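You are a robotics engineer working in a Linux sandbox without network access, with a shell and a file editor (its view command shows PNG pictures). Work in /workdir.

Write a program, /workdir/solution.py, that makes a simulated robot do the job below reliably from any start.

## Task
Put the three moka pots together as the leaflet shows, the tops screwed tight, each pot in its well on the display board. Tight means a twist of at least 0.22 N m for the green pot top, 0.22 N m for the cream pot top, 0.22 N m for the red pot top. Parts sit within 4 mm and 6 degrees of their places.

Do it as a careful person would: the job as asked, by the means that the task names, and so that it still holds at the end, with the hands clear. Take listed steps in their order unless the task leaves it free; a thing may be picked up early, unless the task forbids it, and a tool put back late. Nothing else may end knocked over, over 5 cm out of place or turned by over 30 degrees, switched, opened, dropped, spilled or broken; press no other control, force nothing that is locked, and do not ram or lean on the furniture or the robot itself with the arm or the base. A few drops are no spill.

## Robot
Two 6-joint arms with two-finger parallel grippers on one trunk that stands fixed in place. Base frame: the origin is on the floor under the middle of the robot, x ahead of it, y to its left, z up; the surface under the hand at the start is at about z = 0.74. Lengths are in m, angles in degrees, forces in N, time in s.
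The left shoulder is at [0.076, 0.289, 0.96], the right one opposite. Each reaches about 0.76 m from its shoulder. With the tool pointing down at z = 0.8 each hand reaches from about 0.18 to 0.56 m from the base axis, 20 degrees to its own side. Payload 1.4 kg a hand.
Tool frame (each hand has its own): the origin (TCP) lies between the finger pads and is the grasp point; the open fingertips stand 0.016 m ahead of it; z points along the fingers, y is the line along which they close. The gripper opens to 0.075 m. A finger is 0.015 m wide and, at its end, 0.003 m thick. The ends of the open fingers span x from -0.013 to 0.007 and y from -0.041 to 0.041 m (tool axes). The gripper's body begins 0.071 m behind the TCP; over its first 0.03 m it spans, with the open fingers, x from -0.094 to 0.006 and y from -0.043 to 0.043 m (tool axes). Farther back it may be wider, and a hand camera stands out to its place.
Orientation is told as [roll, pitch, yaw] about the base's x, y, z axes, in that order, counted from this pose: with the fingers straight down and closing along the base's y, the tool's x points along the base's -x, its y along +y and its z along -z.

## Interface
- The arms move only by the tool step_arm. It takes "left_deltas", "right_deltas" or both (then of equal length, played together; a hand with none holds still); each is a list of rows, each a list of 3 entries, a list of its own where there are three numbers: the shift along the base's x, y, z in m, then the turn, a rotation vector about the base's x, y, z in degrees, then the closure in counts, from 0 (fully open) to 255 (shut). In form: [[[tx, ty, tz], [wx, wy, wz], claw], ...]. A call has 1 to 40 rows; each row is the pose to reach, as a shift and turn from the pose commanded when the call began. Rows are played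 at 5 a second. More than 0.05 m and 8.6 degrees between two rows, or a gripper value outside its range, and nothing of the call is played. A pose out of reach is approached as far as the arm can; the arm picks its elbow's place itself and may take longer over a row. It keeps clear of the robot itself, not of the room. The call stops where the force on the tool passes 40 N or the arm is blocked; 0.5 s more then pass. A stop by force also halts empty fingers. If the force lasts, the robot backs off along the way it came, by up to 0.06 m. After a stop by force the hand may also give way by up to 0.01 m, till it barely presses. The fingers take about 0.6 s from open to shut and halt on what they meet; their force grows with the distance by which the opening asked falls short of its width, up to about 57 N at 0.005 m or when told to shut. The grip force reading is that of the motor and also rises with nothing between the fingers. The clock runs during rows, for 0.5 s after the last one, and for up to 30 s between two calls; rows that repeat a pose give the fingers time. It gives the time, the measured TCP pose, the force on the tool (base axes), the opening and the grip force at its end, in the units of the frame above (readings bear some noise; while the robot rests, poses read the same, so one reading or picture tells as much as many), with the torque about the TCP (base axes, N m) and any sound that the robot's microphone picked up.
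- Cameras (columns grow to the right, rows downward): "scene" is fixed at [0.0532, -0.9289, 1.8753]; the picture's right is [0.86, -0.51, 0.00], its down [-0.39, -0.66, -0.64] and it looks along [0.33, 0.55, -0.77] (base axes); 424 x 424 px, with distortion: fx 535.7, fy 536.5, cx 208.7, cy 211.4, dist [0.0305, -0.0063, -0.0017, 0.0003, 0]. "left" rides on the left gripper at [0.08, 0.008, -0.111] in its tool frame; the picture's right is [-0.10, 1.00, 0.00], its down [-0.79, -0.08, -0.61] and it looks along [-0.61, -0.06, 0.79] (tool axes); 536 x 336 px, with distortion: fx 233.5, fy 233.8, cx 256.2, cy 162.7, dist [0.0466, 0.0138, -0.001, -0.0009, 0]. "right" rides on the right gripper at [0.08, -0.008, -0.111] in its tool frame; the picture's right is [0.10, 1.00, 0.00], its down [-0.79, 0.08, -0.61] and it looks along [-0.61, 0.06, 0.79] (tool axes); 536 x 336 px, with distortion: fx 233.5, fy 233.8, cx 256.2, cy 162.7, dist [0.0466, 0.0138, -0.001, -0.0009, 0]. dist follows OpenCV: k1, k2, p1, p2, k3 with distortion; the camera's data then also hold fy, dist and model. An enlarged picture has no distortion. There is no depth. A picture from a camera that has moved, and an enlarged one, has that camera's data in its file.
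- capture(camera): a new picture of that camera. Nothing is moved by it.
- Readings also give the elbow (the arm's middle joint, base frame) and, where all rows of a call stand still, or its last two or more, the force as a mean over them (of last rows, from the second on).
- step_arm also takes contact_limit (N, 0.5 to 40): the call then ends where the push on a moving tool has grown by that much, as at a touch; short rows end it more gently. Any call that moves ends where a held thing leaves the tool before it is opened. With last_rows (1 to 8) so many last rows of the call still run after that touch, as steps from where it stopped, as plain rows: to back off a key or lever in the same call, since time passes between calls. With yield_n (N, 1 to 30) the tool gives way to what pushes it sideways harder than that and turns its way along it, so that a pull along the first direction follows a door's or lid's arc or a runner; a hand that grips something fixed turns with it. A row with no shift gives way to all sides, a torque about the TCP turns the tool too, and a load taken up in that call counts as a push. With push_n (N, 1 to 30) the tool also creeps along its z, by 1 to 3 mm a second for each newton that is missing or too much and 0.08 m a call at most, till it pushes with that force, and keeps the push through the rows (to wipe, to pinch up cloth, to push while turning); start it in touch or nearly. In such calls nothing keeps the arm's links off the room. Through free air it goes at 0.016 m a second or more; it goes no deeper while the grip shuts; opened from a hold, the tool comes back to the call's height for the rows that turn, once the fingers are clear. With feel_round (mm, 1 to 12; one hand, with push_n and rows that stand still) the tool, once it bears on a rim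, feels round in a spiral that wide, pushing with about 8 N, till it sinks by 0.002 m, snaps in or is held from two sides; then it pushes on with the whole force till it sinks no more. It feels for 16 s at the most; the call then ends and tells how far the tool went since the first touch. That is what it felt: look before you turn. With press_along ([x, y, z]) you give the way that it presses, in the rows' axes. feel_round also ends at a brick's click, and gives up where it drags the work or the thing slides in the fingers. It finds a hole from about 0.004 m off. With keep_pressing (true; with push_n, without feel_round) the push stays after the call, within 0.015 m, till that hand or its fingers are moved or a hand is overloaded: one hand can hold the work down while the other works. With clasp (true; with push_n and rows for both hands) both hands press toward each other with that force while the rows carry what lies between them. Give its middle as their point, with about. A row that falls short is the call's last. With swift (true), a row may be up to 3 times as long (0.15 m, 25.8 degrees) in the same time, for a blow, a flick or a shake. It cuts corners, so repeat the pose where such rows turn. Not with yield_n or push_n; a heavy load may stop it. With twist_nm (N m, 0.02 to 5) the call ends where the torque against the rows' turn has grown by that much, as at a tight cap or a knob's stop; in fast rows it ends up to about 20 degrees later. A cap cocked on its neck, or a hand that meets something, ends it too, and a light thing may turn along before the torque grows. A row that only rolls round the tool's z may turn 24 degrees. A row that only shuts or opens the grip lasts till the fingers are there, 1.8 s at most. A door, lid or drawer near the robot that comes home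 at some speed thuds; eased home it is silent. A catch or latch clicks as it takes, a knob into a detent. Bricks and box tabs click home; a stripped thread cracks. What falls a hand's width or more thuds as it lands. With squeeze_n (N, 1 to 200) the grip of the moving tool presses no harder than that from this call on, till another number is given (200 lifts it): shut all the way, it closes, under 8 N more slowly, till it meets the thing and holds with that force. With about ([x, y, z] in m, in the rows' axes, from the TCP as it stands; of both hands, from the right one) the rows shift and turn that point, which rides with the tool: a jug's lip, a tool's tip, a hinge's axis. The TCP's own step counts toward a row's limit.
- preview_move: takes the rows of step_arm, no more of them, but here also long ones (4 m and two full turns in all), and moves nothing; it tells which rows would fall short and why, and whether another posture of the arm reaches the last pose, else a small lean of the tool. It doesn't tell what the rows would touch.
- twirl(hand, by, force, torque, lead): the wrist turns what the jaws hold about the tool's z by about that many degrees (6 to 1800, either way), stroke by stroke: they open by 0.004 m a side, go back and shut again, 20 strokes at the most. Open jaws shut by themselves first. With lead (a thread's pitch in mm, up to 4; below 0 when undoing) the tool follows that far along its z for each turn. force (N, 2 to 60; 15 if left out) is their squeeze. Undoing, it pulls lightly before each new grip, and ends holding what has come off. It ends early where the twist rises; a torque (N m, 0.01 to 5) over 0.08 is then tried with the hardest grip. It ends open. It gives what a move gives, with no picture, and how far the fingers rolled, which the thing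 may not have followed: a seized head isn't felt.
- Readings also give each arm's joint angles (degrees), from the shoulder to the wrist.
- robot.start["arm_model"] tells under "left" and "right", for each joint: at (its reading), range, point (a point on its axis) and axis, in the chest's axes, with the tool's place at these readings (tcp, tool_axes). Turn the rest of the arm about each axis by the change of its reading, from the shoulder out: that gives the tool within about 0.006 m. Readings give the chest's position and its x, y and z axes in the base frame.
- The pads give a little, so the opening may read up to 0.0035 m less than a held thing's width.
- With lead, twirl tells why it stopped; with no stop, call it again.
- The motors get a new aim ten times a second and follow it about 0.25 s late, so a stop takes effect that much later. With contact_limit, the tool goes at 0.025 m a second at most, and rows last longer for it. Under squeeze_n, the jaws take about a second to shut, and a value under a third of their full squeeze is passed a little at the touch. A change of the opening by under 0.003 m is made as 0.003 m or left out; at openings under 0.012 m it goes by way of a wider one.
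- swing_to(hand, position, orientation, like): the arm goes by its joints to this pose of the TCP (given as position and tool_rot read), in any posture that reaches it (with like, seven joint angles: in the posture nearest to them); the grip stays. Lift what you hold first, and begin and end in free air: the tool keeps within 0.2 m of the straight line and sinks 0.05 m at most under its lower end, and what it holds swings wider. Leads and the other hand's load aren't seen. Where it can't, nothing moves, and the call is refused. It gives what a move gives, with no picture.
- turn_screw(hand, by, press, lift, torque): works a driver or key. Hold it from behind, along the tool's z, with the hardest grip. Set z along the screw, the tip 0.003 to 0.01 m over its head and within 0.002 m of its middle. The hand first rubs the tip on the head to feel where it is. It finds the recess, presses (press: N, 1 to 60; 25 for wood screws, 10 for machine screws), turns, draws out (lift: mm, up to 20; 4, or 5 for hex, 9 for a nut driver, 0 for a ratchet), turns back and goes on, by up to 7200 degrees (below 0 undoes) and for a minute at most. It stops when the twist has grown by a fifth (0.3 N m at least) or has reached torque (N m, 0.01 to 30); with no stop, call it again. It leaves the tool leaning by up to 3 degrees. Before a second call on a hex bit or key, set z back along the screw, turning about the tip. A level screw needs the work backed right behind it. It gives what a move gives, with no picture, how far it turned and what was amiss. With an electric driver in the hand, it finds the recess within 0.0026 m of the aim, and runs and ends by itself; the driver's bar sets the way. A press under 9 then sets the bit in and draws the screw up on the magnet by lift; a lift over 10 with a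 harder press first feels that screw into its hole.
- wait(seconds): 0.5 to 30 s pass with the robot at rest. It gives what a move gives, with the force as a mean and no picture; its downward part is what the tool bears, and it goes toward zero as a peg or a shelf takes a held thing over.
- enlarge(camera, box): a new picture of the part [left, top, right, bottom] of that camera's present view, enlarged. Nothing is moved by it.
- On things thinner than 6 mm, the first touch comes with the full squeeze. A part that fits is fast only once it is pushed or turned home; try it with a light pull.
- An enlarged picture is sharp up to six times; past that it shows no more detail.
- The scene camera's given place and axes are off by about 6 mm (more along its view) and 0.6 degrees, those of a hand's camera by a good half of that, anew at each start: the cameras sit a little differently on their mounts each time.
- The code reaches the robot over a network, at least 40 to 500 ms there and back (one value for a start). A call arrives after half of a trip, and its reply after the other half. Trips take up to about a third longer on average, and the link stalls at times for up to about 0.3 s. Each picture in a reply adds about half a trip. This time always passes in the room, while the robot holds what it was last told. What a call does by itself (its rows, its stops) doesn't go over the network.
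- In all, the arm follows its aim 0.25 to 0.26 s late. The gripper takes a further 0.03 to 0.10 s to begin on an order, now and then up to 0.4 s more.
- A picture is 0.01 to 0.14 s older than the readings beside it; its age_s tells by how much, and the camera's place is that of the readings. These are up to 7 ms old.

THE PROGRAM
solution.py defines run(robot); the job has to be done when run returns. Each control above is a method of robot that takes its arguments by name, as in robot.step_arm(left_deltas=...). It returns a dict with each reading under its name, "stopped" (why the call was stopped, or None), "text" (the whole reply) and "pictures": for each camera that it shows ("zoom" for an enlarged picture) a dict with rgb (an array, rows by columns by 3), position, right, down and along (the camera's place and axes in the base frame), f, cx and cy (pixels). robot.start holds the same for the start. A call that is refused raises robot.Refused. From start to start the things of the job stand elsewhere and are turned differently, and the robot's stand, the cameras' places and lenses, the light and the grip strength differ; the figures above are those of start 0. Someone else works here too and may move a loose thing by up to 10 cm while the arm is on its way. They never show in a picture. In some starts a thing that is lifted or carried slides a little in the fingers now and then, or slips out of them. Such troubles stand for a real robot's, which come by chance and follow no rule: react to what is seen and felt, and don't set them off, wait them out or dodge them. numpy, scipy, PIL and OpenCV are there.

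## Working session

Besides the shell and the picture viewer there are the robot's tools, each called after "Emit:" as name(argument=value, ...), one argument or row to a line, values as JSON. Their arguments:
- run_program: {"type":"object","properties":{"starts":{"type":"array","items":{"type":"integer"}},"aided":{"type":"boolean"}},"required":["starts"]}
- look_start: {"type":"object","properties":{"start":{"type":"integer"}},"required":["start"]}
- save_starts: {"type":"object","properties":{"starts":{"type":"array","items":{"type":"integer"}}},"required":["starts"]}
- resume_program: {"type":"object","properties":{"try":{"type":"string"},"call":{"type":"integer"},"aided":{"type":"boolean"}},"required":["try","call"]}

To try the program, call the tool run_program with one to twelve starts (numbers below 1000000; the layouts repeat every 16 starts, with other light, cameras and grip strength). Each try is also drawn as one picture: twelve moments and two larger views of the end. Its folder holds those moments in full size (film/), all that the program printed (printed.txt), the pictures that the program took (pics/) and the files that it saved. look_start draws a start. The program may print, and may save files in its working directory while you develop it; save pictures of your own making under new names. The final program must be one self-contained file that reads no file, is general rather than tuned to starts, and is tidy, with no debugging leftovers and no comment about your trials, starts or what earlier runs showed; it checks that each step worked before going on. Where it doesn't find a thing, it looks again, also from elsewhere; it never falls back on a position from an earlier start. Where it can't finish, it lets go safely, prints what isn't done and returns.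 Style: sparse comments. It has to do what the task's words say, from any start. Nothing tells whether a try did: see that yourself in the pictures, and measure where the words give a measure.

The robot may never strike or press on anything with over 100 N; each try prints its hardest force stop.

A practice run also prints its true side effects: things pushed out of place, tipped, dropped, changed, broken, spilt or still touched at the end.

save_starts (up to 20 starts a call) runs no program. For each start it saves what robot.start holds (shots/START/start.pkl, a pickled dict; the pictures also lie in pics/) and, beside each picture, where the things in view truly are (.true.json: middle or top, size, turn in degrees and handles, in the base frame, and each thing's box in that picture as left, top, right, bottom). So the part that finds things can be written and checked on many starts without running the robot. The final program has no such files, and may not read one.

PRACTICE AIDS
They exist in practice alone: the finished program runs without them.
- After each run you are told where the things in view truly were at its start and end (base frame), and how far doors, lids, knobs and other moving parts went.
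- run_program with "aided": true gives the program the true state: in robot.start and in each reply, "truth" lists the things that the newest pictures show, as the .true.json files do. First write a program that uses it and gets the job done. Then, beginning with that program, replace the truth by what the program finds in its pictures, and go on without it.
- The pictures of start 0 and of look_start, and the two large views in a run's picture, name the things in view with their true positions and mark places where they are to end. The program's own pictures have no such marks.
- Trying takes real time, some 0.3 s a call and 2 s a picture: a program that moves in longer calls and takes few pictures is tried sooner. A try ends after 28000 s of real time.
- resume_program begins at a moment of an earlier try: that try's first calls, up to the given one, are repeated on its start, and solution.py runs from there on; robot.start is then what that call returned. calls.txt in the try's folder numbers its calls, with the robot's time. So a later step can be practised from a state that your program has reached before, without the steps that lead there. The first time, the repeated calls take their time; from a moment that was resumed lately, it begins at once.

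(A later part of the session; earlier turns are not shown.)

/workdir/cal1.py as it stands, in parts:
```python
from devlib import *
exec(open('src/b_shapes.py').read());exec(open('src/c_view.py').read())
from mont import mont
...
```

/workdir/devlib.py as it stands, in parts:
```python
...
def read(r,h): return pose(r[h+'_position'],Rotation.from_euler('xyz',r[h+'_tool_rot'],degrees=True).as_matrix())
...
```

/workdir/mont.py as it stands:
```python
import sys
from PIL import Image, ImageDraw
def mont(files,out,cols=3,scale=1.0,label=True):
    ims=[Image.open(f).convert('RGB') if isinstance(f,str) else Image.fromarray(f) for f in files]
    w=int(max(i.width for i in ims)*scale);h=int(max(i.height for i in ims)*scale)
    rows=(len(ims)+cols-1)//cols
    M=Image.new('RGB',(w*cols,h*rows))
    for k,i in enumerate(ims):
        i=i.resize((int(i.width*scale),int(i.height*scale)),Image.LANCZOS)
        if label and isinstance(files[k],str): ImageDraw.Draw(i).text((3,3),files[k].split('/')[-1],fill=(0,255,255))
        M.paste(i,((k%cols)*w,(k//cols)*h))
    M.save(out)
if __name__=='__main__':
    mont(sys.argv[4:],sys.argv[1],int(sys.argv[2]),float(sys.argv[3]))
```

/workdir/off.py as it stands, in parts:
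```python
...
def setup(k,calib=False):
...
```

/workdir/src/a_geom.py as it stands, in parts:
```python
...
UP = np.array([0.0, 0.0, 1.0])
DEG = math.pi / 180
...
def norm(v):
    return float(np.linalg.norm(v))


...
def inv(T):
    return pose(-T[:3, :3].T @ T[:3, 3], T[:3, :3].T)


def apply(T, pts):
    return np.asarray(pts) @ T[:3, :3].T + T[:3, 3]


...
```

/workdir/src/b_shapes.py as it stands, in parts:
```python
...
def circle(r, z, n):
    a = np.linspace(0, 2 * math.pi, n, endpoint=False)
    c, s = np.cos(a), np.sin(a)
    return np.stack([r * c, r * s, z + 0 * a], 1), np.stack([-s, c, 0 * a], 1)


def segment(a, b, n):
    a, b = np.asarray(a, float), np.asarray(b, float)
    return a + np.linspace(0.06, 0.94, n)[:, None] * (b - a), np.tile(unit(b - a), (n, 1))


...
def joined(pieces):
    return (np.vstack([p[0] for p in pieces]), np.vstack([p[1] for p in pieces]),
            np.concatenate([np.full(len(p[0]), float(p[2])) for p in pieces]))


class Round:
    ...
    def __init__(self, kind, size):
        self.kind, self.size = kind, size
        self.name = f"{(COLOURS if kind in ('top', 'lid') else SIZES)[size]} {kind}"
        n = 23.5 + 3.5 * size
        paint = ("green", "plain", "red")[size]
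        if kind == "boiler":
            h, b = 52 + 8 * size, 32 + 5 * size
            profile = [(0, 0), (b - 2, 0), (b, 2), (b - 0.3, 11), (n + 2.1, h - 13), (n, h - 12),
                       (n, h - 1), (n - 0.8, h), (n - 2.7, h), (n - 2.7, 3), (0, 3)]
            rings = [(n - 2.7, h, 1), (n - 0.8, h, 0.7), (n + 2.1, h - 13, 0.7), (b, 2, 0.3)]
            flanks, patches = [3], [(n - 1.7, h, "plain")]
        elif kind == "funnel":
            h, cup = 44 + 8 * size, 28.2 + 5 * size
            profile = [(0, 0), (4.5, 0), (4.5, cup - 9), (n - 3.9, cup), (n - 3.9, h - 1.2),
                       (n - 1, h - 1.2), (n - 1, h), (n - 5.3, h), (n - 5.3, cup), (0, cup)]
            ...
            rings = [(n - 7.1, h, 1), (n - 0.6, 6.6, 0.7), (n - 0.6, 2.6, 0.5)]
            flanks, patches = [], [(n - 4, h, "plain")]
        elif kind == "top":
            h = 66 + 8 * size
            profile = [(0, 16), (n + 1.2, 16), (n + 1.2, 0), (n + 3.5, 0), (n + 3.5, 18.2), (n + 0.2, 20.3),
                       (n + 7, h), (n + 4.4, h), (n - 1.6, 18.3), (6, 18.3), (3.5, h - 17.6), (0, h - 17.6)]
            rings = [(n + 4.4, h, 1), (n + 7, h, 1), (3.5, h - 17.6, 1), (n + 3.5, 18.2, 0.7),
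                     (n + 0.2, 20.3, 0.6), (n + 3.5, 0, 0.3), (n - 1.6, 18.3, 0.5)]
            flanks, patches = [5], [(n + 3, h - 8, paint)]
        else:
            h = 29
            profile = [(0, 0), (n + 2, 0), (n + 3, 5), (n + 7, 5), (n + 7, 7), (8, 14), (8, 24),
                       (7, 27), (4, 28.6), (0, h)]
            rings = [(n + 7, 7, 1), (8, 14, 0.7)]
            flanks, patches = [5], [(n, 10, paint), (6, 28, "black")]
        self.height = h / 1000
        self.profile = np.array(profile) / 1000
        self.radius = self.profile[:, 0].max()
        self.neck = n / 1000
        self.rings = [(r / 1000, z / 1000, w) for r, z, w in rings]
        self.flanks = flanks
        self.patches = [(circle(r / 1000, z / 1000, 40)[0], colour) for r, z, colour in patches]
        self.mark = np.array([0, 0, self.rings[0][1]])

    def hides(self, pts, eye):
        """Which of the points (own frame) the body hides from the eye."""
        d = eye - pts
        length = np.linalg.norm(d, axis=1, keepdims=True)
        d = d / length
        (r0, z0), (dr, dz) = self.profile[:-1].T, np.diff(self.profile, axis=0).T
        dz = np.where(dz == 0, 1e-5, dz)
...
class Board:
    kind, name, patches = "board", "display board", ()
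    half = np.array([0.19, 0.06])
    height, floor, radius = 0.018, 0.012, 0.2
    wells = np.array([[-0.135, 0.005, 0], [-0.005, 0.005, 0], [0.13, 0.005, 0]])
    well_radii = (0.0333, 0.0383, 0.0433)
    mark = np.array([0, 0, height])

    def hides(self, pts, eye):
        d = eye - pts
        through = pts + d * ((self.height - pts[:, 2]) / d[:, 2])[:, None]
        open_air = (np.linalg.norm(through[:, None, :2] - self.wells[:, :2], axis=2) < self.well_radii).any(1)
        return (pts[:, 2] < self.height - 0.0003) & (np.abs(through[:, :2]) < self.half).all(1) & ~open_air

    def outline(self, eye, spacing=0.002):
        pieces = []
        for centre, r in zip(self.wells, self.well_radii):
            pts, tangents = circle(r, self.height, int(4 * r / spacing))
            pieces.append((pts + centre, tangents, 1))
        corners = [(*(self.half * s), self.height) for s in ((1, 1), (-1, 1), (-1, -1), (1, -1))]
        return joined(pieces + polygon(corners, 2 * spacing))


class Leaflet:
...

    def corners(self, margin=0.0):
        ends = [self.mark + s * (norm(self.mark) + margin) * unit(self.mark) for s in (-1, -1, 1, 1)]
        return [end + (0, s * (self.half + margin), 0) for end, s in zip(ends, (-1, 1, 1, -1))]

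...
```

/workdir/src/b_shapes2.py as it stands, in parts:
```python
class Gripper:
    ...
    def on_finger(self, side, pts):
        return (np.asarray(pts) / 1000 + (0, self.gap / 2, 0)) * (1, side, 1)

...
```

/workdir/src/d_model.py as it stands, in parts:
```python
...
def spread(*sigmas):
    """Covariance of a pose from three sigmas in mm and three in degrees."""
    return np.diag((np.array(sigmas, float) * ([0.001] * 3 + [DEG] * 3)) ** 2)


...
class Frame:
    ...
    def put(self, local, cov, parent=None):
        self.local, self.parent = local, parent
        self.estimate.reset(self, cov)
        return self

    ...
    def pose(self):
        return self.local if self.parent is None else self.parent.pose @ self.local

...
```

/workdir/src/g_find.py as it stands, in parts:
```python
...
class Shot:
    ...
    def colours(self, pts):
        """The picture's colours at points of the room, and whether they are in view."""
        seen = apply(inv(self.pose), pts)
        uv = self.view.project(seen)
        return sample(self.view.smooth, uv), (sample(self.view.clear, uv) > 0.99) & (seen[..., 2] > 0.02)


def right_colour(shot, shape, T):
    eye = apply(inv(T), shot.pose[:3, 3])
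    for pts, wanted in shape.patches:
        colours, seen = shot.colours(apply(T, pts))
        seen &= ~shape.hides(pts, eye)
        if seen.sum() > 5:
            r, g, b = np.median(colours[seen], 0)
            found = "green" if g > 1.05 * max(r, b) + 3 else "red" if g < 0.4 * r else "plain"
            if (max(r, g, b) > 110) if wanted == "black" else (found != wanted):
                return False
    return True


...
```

Emit:
run_program(
  starts=[4],
  aided=true,
)

```text
start 4: the program ran to its end; ended at 227 s after 176 calls; force stops 0; side effects: none; picture: runs/018_start4/film.png
truly, at the start (base frame, m): beech display board middle [0.304, -0.147, 0.749], turned -91.0 degrees; small boiler middle [0.521, 0.077, 0.766], turned -86.0 degrees; small coffee funnel middle [0.535, -0.191, 0.768], turned -92.0 degrees; small filter plate middle [0.467, -0.029, 0.762], turned -92.0 degrees; green pot lid middle [0.396, -0.614, 0.754], turned -80.0 degrees; medium boiler middle [0.299, 0.13, 0.77], turned -48.0 degrees; medium coffee funnel middle [0.541, -0.031, 0.772], turned -92.0 degrees; medium filter plate middle [0.464, -0.109, 0.762], turned -92.0 degrees; cream pot lid middle [0.305, 0.3, 0.754], turned -180.0 degrees; large boiler middle [0.421, 0.189, 0.774], turned -88.0 degrees; large coffee funnel middle [0.538, -0.111, 0.776], turned -92.0 degrees; large filter plate middle [0.461, -0.189, 0.762], turned -92.0 degrees; red pot lid middle [0.472, 0.331, 0.754], turned 97.0 degrees; green pot top middle [0.462, -0.324, 0.773], turned -32.0 degrees; cream pot top middle [0.315, -0.439, 0.777], turned 168.0 degrees; red pot top middle [0.535, -0.494, 0.781], turned -71.0 degrees
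truly, at the end (base frame, m): beech display board middle [0.304, -0.147, 0.749], turned -91.0 degrees; small boiler middle [0.521, 0.077, 0.766], turned -86.0 degrees; small coffee funnel middle [0.535, -0.191, 0.768], turned -92.0 degrees; small filter plate middle [0.467, -0.029, 0.762], turned -92.0 degrees; green pot lid middle [0.396, -0.614, 0.754], turned -80.0 degrees; medium boiler middle [0.299, 0.13, 0.77], turned -48.0 degrees; medium coffee funnel middle [0.541, -0.031, 0.772], turned -92.0 degrees; medium filter plate middle [0.464, -0.109, 0.762], turned -92.0 degrees; cream pot lid middle [0.305, 0.3, 0.754], turned -180.0 degrees; large boiler middle [0.421, 0.189, 0.774], turned -88.0 degrees; large coffee funnel middle [0.538, -0.111, 0.776], turned -92.0 degrees; large filter plate middle [0.461, -0.189, 0.762], turned -92.0 degrees; red pot lid middle [0.472, 0.331, 0.754], turned 97.0 degrees; green pot top middle [0.462, -0.324, 0.773], turned -32.0 degrees; cream pot top middle [0.315, -0.439, 0.777], turned 168.0 degrees; red pot top middle [0.535, -0.494, 0.781], turned -71.0 degrees
3 -0.5  1.3] [ 0.1 -0.6  1.1] [ 0.1 -0.6  1.1] [ 0.1 -0.6  1.1] [ 0.1 -0.6  1.1] [ 0.1 -0.6  1.1] F [-0.5 -0.2  1.9]
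x+1   [-0.9 -0.6  1.1] [-0.9 -0.6  1.1] [-0.9 -0.6  1.1] [-0.9 -0.6  1.1] F [-0.3  0.6  2.1]
y+2   [-1.  -1.2  0.4] [-1.  -1.2  0.4] [-1.  -1.2  0.4] [-1.  -1.2  0.4] F [ 1.9 -2.7  0.7]
slow  [-0.8 -0.7  0.6] [-0.8 -0.7  0.6] [-0.8 -0.7  0.6] [-0.8 -0.7  0.6] F [-0.5  0.6  1.9]
hover [-0.2 -0.4  1.7] [-0.3 -0.4  1.8] [-0.3 -0.4  1.8] [-0.3 -0.4  1.8] F [-0.5 -0.2  3. ]
stopped in row 6 (right hand): the force on the tool changed by as much as was asked; the commanded pose now lies on the row's line, as far along as the tool got t: 180.2
left_position: [0.1412, 0.4382, 0.9914]
left_tool_rot: [0.1, -0.3, 60.1]
left_contact_force: [0.0, -0.1, -0.4]
left_torque: [0.01, -0.01, 0.02]
left_finger_gap: 0.075
left_gripper_force: 0.2
left_joint angles: [-59.7, -15.1, 0.0, 115.0, 79.8, 90.1, 0.5]
left_elbow: [0.035, 0.2581, 1.215]
ri
z 1.6020010564959941 [4.1 0.3 1.7]
stop [0. 0. 0.] [0. 0. 0.] [0. 0. 0.] F [3.7 0.9 0.8]
back [-0.7 -0.6 -0.9] [-0.6 -0.7 -0.9] [-0.6 -0.7 -0.9] [-0.6 -0.7 -0.9] [-0.6 -0.7 -0.9] [-0.6 -0.7 -0.9] [-0.6 -0.7 -0.9] F [-0.3  1.1 -2.3]
None t: 194.4
left_position: [0.1412, 0.4382, 0.9914]
left_tool_rot: [0.1, -0.3, 60.1]
left_contact_force: [-0.3, -0.3, 0.3]
left_mean force: [-0.25, -0.13, 0.0]
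left_torque: [0.0, 0.01, 0.05]
left_finger_gap: 0.075
left_gripper_force: 0.0
left_joint angles: [-59.7, -15.1, 0.0, 115.0, 79.8, 90.1, 0.5]
le
z 0.8524817180878275 [-0.1 -0.6 13.9]
push [-0.5 -0.8 -2.1] [-0.5 -0.8 -2. ] [-0.5 -0.8 -2. ] F [ 0.5  0.  15.3]
back [-1.6  0.1 -4.3] [-1.5  0.1 -4. ] [-1.5  0.1 -4. ] [-1.5  0.1 -4. ] [-1.5  0.1 -4. ] [-1.5  0.1 -4. ] [-1.5  0.1 -4. ] F [-0.1 -0.7 -1.8]
press [-4.3 -0.6  4.9] [-4.3 -0.6  4.9] [-4.3 -0.6  4.9] [-4.3 -0.6  4.9] [-4.3 -0.6  4.9] [-4.3 -0.6  4.9] [-4.3 -0.6  4.9] [-4.3 -0.6  4.9] [-4.3 -0.6  4.9] F [ 0.9  0.5 28.9]
back [-2.6  1.  -5.1] [-1.7  1.  -4.9] [-1.7  1.  -4.9] [-1.7  1.  -4.9] [-1.7  1.  -4.9] [-1.7  1.  -4.9] [-1.7  1.  -4.9] F [ 1.1  0.8 -2.4]
(332, 536, 3) ['stopped', 'text', 't', 'left_position', 'left_tool_rot', 'left_contact_force', 'left_mean force', 'left_torque', 'left_finger_gap', 'left_gripper_force', 'left_joint angles', 'left_elbow', 'right_position', 'right_tool_rot', 'right_contact_force', 'right_mean force', 'right_torque', 'right_finger_gap', 'right_gripper_force', 'right_joint angles', 'right_elbow', 'chest position', 'chest axes', 'truth', 'pictures']
```

```bash
cd /workdir && head -27 runs/018_start4/printed.txt | cut -c1-190
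```

```text
swing [ 0.6 -0.3 -1.6] [ 0.5 -0.2 -1.7] [ 0.5 -0.2 -1.7] [ 0.5 -0.2 -1.7] [ 0.5 -0.2 -1.7] [ 0.5 -0.2 -1.7] F [4.6 0.2 0.1]
down  [0.9 0.1 0.7] [0.9 0.1 0.7] [0.9 0.1 0.7] [0.9 0.1 0.7] [0.9 0.1 0.7] [0.9 0.1 0.7] F [-0.1  0.1  1.5]
x+1   [ 0.2 -0.2  0.4] [ 0.3 -0.2  0.4] [ 0.3 -0.2  0.4] [ 0.3 -0.2  0.4] F [-5.   0.3 -1.3]
y+2   [ 0.5 -0.9  0.6] [ 0.5 -0.9  0.6] [ 0.5 -0.9  0.6] [ 0.5 -0.9  0.6] F [ 0.3 -0.2  0.6]
slow  [ 0.2 -0.5  1.4] [ 0.2 -0.5  1.4] [ 0.2 -0.5  1.4] [ 0.2 -0.5  1.4] F [ 0.4 -0.1  1.9]
swing [-0.3  1.  -0.2] [-0.4  0.9 -1. ] [-0.4  0.9 -1. ] [-0.4  0.9 -1. ] [-0.4  0.9 -1. ] [-0.4  0.9 -1. ] F [1.7 1.5 0.3]
down  [-0.8 -0.2 -2. ] [-0.9 -0.3 -2.2] [-0.9 -0.3 -2.2] [-0.9 -0.3 -2.2] [-0.9 -0.3 -2.2] [-0.9 -0.3 -2.2] F [5.6 7.5 1. ]
x+1   [-0.6  0.4 -1.4] [-0.6  0.4 -1.4] [-0.6  0.4 -1.4] [-0.6  0.4 -1.4] F [-2.5 -2.4 -0.9]
y+2   [0.3 0.4 0.4] [0.3 0.3 0.3] [0.3 0.3 0.3] [0.3 0.3 0.3] F [-1.4 -2.   0.8]
slow  [-0.5  0.2  1.8] [-0.5  0.1  1.8] [-0.5  0.1  1.8] [-0.5  0.1  1.8] F [-0.7  0.5  1.2]
swing [-2.  -0.5 -0. ] [-2.4 -0.3  0.1] [-2.4 -0.3  0.1] [-2.4 -0.3  0.1] [-2.4 -0.3  0.1] [-2.4 -0.3  0.1] F [-2.3 -5.4 -0.2]
down  [-2.1 -1.7 -2.6] [-2.2 -1.8 -2.8] [-2.2 -1.8 -2.8] [-2.2 -1.8 -2.8] [-2.2 -1.8 -2.8] [-2.2 -1.8 -2.8] F [4.  8.9 0.7]
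x+1   [-0.8 -0.5 -0.2] [-0.8 -0.4 -0.4] [-0.8 -0.4 -0.4] [-0.8 -0.4 -0.4] F [-2.3 -1.6 -1.4]
y+2   [-0.1  0.7  1.1] [-0.1  0.7  1.2] [-0.1  0.7  1.2] [-0.1  0.7  1.2] F [-3.4 -8.1 -0.8]
slow  [-0.6 -0.7  1.3] [-0.7 -0.7  1.2] [-0.7 -0.7  1.2] [-0.7 -0.7  1.2] F [-0.5  1.   0.4]
swing [ 0.6 -2.6 -3.2] [ 0.2 -2.2 -3.7] [ 0.2 -2.2 -3.7] [ 0.2 -2.2 -3.7] [ 0.2 -2.2 -3.7] [ 0.2 -2.2 -3.7] F [ 0.5  3.  -1.6]
down  [-1.  -1.3  2.8] [-1.  -1.3  2.8] [-1.  -1.3  2.8] [-1.  -1.3  2.8] [-1.  -1.3  2.8] [-1.  -1.3  2.8] F [ 0.4 -0.1  2. ]
x+1   [-1.2 -0.8  1. ] [-1.2 -0.8  1.2] [-1.2 -0.8  1.2] [-1.2 -0.8  1.2] F [-3.8 -7.5 -0.1]
y+2   [-0.   0.2  2.7] [-0.   0.3  2.8] [-0.   0.3  2.8] [-0.   0.3  2.8] F [-3.1 -8.1 -0.1]
slow  [0.3 0.3 1.5] [0.3 0.3 1.6] [0.3 0.3 1.6] [0.2 0.3 1.6] F [ 0.2 -1.1  2.2]
swing [ 0.1 -1.2 -1.1] [ 0.1 -1.1 -1.2] [ 0.1 -1.1 -1.2] [ 0.1 -1.1 -1.2] [ 0.1 -1.1 -1.2] [ 0.1 -1.1 -1.2] F [ 2.2 -3.2  0.1]
down  [ 0.3 -0.5  1.3] [ 0.1 -0.6  1.1] [ 0.1 -0.6  1.1] [ 0.1 -0.6  1.1] [ 0.1 -0.6  1.1] [ 0.1 -0.6  1.1] F [-0.5 -0.2  1.9]
x+1   [-0.9 -0.6  1.1] [-0.9 -0.6  1.1] [-0.9 -0.6  1.1] [-0.9 -0.6  1.1] F [-0.3  0.6  2.1]
y+2   [-1.  -1.2  0.4] [-1.  -1.2  0.4] [-1.  -1.2  0.4] [-1.  -1.2  0.4] F [ 1.9 -2.7  0.7]
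slow  [-0.8 -0.7  0.6] [-0.8 -0.7  0.6] [-0.8 -0.7  0.6] [-0.8 -0.7  0.6] F [-0.5  0.6  1.9]
hover [-0.2 -0.4  1.7] [-0.3 -0.4  1.8] [-0.3 -0.4  1.8] [-0.3 -0.4  1.8] F [-0.5 -0.2  3. ]
stopped in row 6 (right hand): the force on the tool changed by as much as was asked; the commanded pose now lies on the row's line, as far along as the tool got t: 180.2
```

```bash
cd /workdir
df -h . | tail -1; du -sh runs; cat t5.py; cat > t6.py <<'E'
from off import *
import collections
R=collections.defaultdict(list)
for k in range(16,32):
    d,E,arms,shots,T=setup(k,True)
    pickle.dump([(s.pose) for s in shots],open(f'tmp/sp{k}.pkl','wb'))
    for s,sg in zip(shots,d['sights']):
        for n,t in T.items():
            if t not in sg or not sg[t].credible or sg[t].share<.7 or t.shape.kind=='board': continue
            eye=apply(inv(t.pose),s.pose[:3,3]);sh=t.shape
            P=list(sh.patches)
            if sh.kind=='lid': P+=[(circle(.008,.019,40)[0],'side'),(np.vstack([circle(.008,.019,40)[0],circle(.0075,.026,40)[0]]),'both')]
            if sh.kind=='plate': P+=[(circle(.008,.0076,40)[0],'mid')]
            for pts,w in P:
                c,seen=s.colours(apply(t.pose,pts));seen&=~sh.hides(pts,eye)
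                if seen.sum()<6: continue
                c=c[seen]
                if w in('black','side','both','mid'): R[sh.kind,w].append(np.percentile(c.max(1),25))
                else:
                    R[sh.kind,w,'g75'].append(np.percentile((c[:,1]+5)/(c[:,[0,2]].max(1)+5),75));R[sh.kind,w,'g25'].append(np.percentile((c[:,1]+5)/(c[:,[0,2]].max(1)+5),25))
for k,v in sorted(R.items()): print(k,len(v),np.percentile(v,[0,5,50,95,100]))
E
time python t6.py
```

```text
/dev/vda        252G  2.3G   79G   3% /
812M	runs
from off import *
C={};ims=[]
for k in range(16,32):
    d,E,arms,shots,T=setup(k,True)
    for sh,sg in zip(shots,d['sights']):
        for t,s in sg.items():
            if s.credible and s.share>.7:
                for pts,w in t.shape.patches:
                    c,seen=sh.colours(apply(t.pose,pts));seen&=~t.shape.hides(pts,apply(inv(t.pose),sh.pose[:3,3]))
                    if seen.sum()>5: C.setdefault((t.shape.kind,w),[]).append(np.median(c[seen],0))
    L=Leaflet();o=[]
    for use in (shots[:1],shots):
        P=leaflet_guess(use,L);o+=[P[:2,3]*1e3,'%.1f %.2f'%(math.atan2(P[1,0],P[0,0])/DEG,judge(use,L,P,[],4))]
    print(k,*o)
    if k==25: ims=[draw(s.view,apply(inv(s.pose)@P,L.outline(None,.001)[0])) for s in shots[1:]]
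for key,c in C.items():
    c=np.array(c);p=lambda x:np.percentile(x,[0,2,50,98,100]);print(key,len(c),'g/r',p(c[:,1]/(c[:,0]+1)),'max',p(c.max(1)).round())
mont(ims,'tmp/a.png',4,.72)
('boiler', 'plain', 'g25') 160 [0.62 0.73 0.83 0.95 0.98]
('boiler', 'plain', 'g75') 160 [0.76 0.81 0.88 0.97 0.99]
('funnel', 'plain', 'g25') 203 [0.73 0.78 0.85 0.99 1.  ]
('funnel', 'plain', 'g75') 203 [0.77 0.82 0.89 1.   1.  ]
('lid', 'black') 118 [ 52.03  66.99 100.43 140.09 155.64]
('lid', 'both') 118 [ 16.45  23.56  63.57 106.77 158.02]
('lid', 'green', 'g25') 33 [0.98 1.01 1.21 1.48 1.61]
('lid', 'green', 'g75') 33 [1.3  1.42 1.58 1.77 1.84]
('lid', 'plain', 'g25') 30 [0.91 0.94 0.99 1.   1.01]
('lid', 'plain', 'g75') 30 [0.93 0.97 1.   1.01 1.03]
('lid', 'red', 'g25') 55 [0.22 0.25 0.27 0.4  0.46]
('lid', 'red', 'g75') 55 [0.28 0.36 0.49 0.76 0.87]
('lid', 'side') 118 [ 10.21  15.83  57.99 132.13 187.62]
('plate', 'mid') 219 [134.8  164.03 221.58 254.   254.86]
('plate', 'plain', 'g25') 220 [0.86 0.91 0.98 1.   1.03]
('plate', 'plain', 'g75') 220 [0.92 0.93 0.99 1.   1.04]
('top', 'green', 'g25') 58 [0.9  1.   1.82 2.43 2.51]
('top', 'green', 'g75') 58 [0.95 1.17 2.45 2.7  2.83]
('top', 'plain', 'g25') 29 [0.7  0.72 0.76 0.83 0.86]
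('top', 'plain', 'g75') 29 [0.76 0.78 0.82 0.88 0.9 ]
('top', 'red', 'g25') 55 [0.09 0.09 0.1  0.15 0.32]
('top', 'red', 'g75') 55 [0.1  0.11 0.15 0.31 0.48]
real	2m12.240s
user	2m36.691s
sys	0m13.128s
```

```bash
cd /workdir && python - <<'E'
import re
def sub(f,a,b,n=1):
    s=open(f).read();assert s.count(a)>=1,(f,a);open(f,'w').write(s.replace(a,b,n))
f='src/b_shapes.py'
sub(f,'''        paint = ("green", "plain", "red")[size]
''','''        paint = ("green", "plain", "red")[size]
        blocks = []
''')
sub(f,'''            flanks, patches = [5], [(n + 3, h - 8, paint)]
''','''            flanks, patches = [5], [(n + 3, h - 8, paint)]
            blocks = [(-n - 7, 11, h), (n + 26, 15, h)]
            bends = np.array([(n + 12, 0, h - 10), (n + 25, 0, h - 9.5), (n + 32, 0, h - 18), (n + 34, 0, h - 40)])
            self.handle = joined([(*segment(a / 1000, b / 1000, 6), 1) for a, b in zip(bends, bends[1:])])[:2]
''')
sub(f,'''(6, 28, "black")''','''(7.5, 26, "black")''')
sub(f,'''        self.mark = np.array([0, 0, self.rings[0][1]])
''','''        self.mark = np.array([0, 0, self.rings[0][1]])
        self.blocks = [(0, self.radius, self.height), *np.divide(blocks, 1000)]
        self.hull = np.vstack([circle(r, 0, 10)[0] + (x, 0, 0) for x, r, _ in self.blocks] + [(0, 0, 0)])

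    def distance(self, pts):
        return np.min([np.maximum(np.hypot(pts[..., 0] - x, pts[..., 1]) - r, pts[..., 2] - top)
                       for x, r, top in self.blocks], 0)
''')
sub(f,'''    mark = np.array([0, 0, height])

''','''    mark = np.array([0, 0, height])

    def distance(self, pts):
        return np.maximum((np.abs(pts[..., :2]) - self.half).max(-1), pts[..., 2] - self.height)

''')
sub(f,'''    def corners(self, margin=0.0):''','''    def distance(self, pts):
        return np.max([pts @ self.facing, np.abs(pts[..., 1]) - self.half, pts[..., 2] - self.height], 0)

    def corners(self, margin=0.0):''')
f='src/b_shapes2.py'
open(f,'a').write('''
    def balls(self):
        """Centres and radii of balls that make up the hand, its camera and the wrist."""
        plates = [(x, outer, z) for z, far, _, outer in self.sections for x in np.linspace(-6, far, 5)]
        plates += [(a + b) / 2 for a, b in zip(np.array(plates), plates[5:15])]
        balls = [(*p, 0) for side in (-1, 1) for p in self.on_finger(side, plates)]
        balls += [(x, y, 0.08, 0.02) for x in (0.01, 0.045, 0.08) for y in (-0.03, 0, 0.03)]
        balls += [(0.044, 0, z, 0.045) for z in (0.12, 0.16, 0.2, 0.24)]
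        balls += [(-0.088, 0, 0.122, 0.026), (-0.045, 0, 0.121, 0.02)]
        return np.hsplit(np.array(balls), [3])
''')
f='src/g_find.py'
sub(f,'''            r, g, b = np.median(colours[seen], 0)
            found = "green" if g > 1.05 * max(r, b) + 3 else "red" if g < 0.4 * r else "plain"
            if (max(r, g, b) > 110) if wanted == "black" else (found != wanted):
''','''            r, g, b = colours[seen].T + 5
            low, high = np.percentile(g / np.maximum(r, b), (25, 75))
            found = "green" if high > 1.1 else "red" if low < 0.55 else "plain"
            if np.percentile(r, 25) > 135 if wanted == "black" else found != wanted:
''')
open(f,'a').write('''

def handle_turn(shots, top):
    """The turn about its axis that lays a top's handle on a dark bar in the pictures, and the bar's contrast."""
    angles = np.arange(-180, 180) * DEG
    pts, tangents = (a @ Rotation.from_rotvec(-angles[:, None] * UP).as_matrix() for a in top.shape.handle)
    score = 0
    for shot in shots:
        eye = apply(inv(top.pose), shot.pose[:3, 3])
        across = np.cross(tangents, pts - eye)
        across /= np.linalg.norm(across, axis=2, keepdims=True)
        colours, seen = shot.colours(apply(top.pose, [pts + d * across for d in (-0.008, 0.008, -0.0035, 0.0035)]))
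        tone = np.log(colours.max(3) + 30)
        seen = seen.all(0) & ~top.shape.hides(pts.reshape(-1, 3), eye).reshape(pts.shape[:2])
        score = score + (np.clip(tone[:2].min(0) - tone[2:].mean(0), -0.3, 0.8) * seen).mean(1)
    score = ndimage.gaussian_filter1d(score, 1.5, mode="wrap")
    return angles[score.argmax()], score.max()
''')
E
cat > t7.py <<'E'
from off import *
class S(Shot):
    pose=None
for k in range(16,32):
    d,E,arms,shots,T=setup(k);P=pickle.load(open(f'tmp/sp{k}.pkl','rb'));out=[]
    ss=[]
    for s,p in zip(shots,P): x=S(s.view,s.camera);x.pose=p;ss.append(x)
    for n,t in T.items():
        if t.shape.kind=='top':
            t.put(d['truth'][n],spread(1,1,1,0,0,0));a,s=handle_turn(ss,t);b,s2=handle_turn(ss[:1],t);out.append('%4.0f %.2f (%4.0f %.2f)'%(a/DEG,s,b/DEG,s2))
    print(k,*out)
E
python t7.py
```

```text
16   -2 0.35 (  -2 0.61)    0 1.15 (   0 0.35)    0 1.13 (   0 0.26)
17   -1 0.61 (   0 0.49)    0 1.13 (   0 0.48)    0 1.85 (  -1 0.34)
18    1 0.87 (   2 0.23)    0 0.97 (   0 0.57)    0 1.73 (   0 0.36)
19    2 0.39 (   3 0.34)    0 0.64 (-141 0.01)    0 0.04 (   0 0.06)
20    0 0.87 (   0 0.61)   -2 0.41 (  -2 0.17)    0 0.37 (  -6 0.12)
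21   -1 1.60 (   0 0.66)    1 1.28 (   3 0.21)    0 1.27 (   0 0.66)
22   -1 0.90 (  -2 0.64)    0 1.38 (  -1 0.67)    1 0.96 (   1 0.09)
23    0 0.87 (   0 0.33)    0 0.78 (   0 0.73)    0 1.26 (   1 0.60)
24    0 1.94 (   5 0.73)   -2 1.39 (   2 0.72)   -1 1.20 ( 178 0.02)
25   -1 1.53 (  -4 0.19)    0 1.00 (   0 0.38)    0 1.38 (   1 0.76)
26    0 1.25 (   0 0.74)    0 0.81 (   0 0.72)    0 0.77 (  -1 0.30)
27   -1 1.37 (  -2 0.45)    0 0.91 (   0 0.76)   -1 0.13 (  -7 0.13)
28    0 0.79 (   0 0.13)    3 1.14 (   1 0.44)   -1 1.52 (  -1 0.33)
29    1 1.14 (   0 0.22)    1 1.37 (   1 0.50)    2 0.04 (   4 0.05)
30    1 1.78 (   0 0.03)    0 0.65 (   0 0.65)    1 0.53 (  -9 0.08)
31    0 0.84 (   0 0.26)  -37 0.00 (-166 0.00)    0 0.79 (   0 0.19)
```

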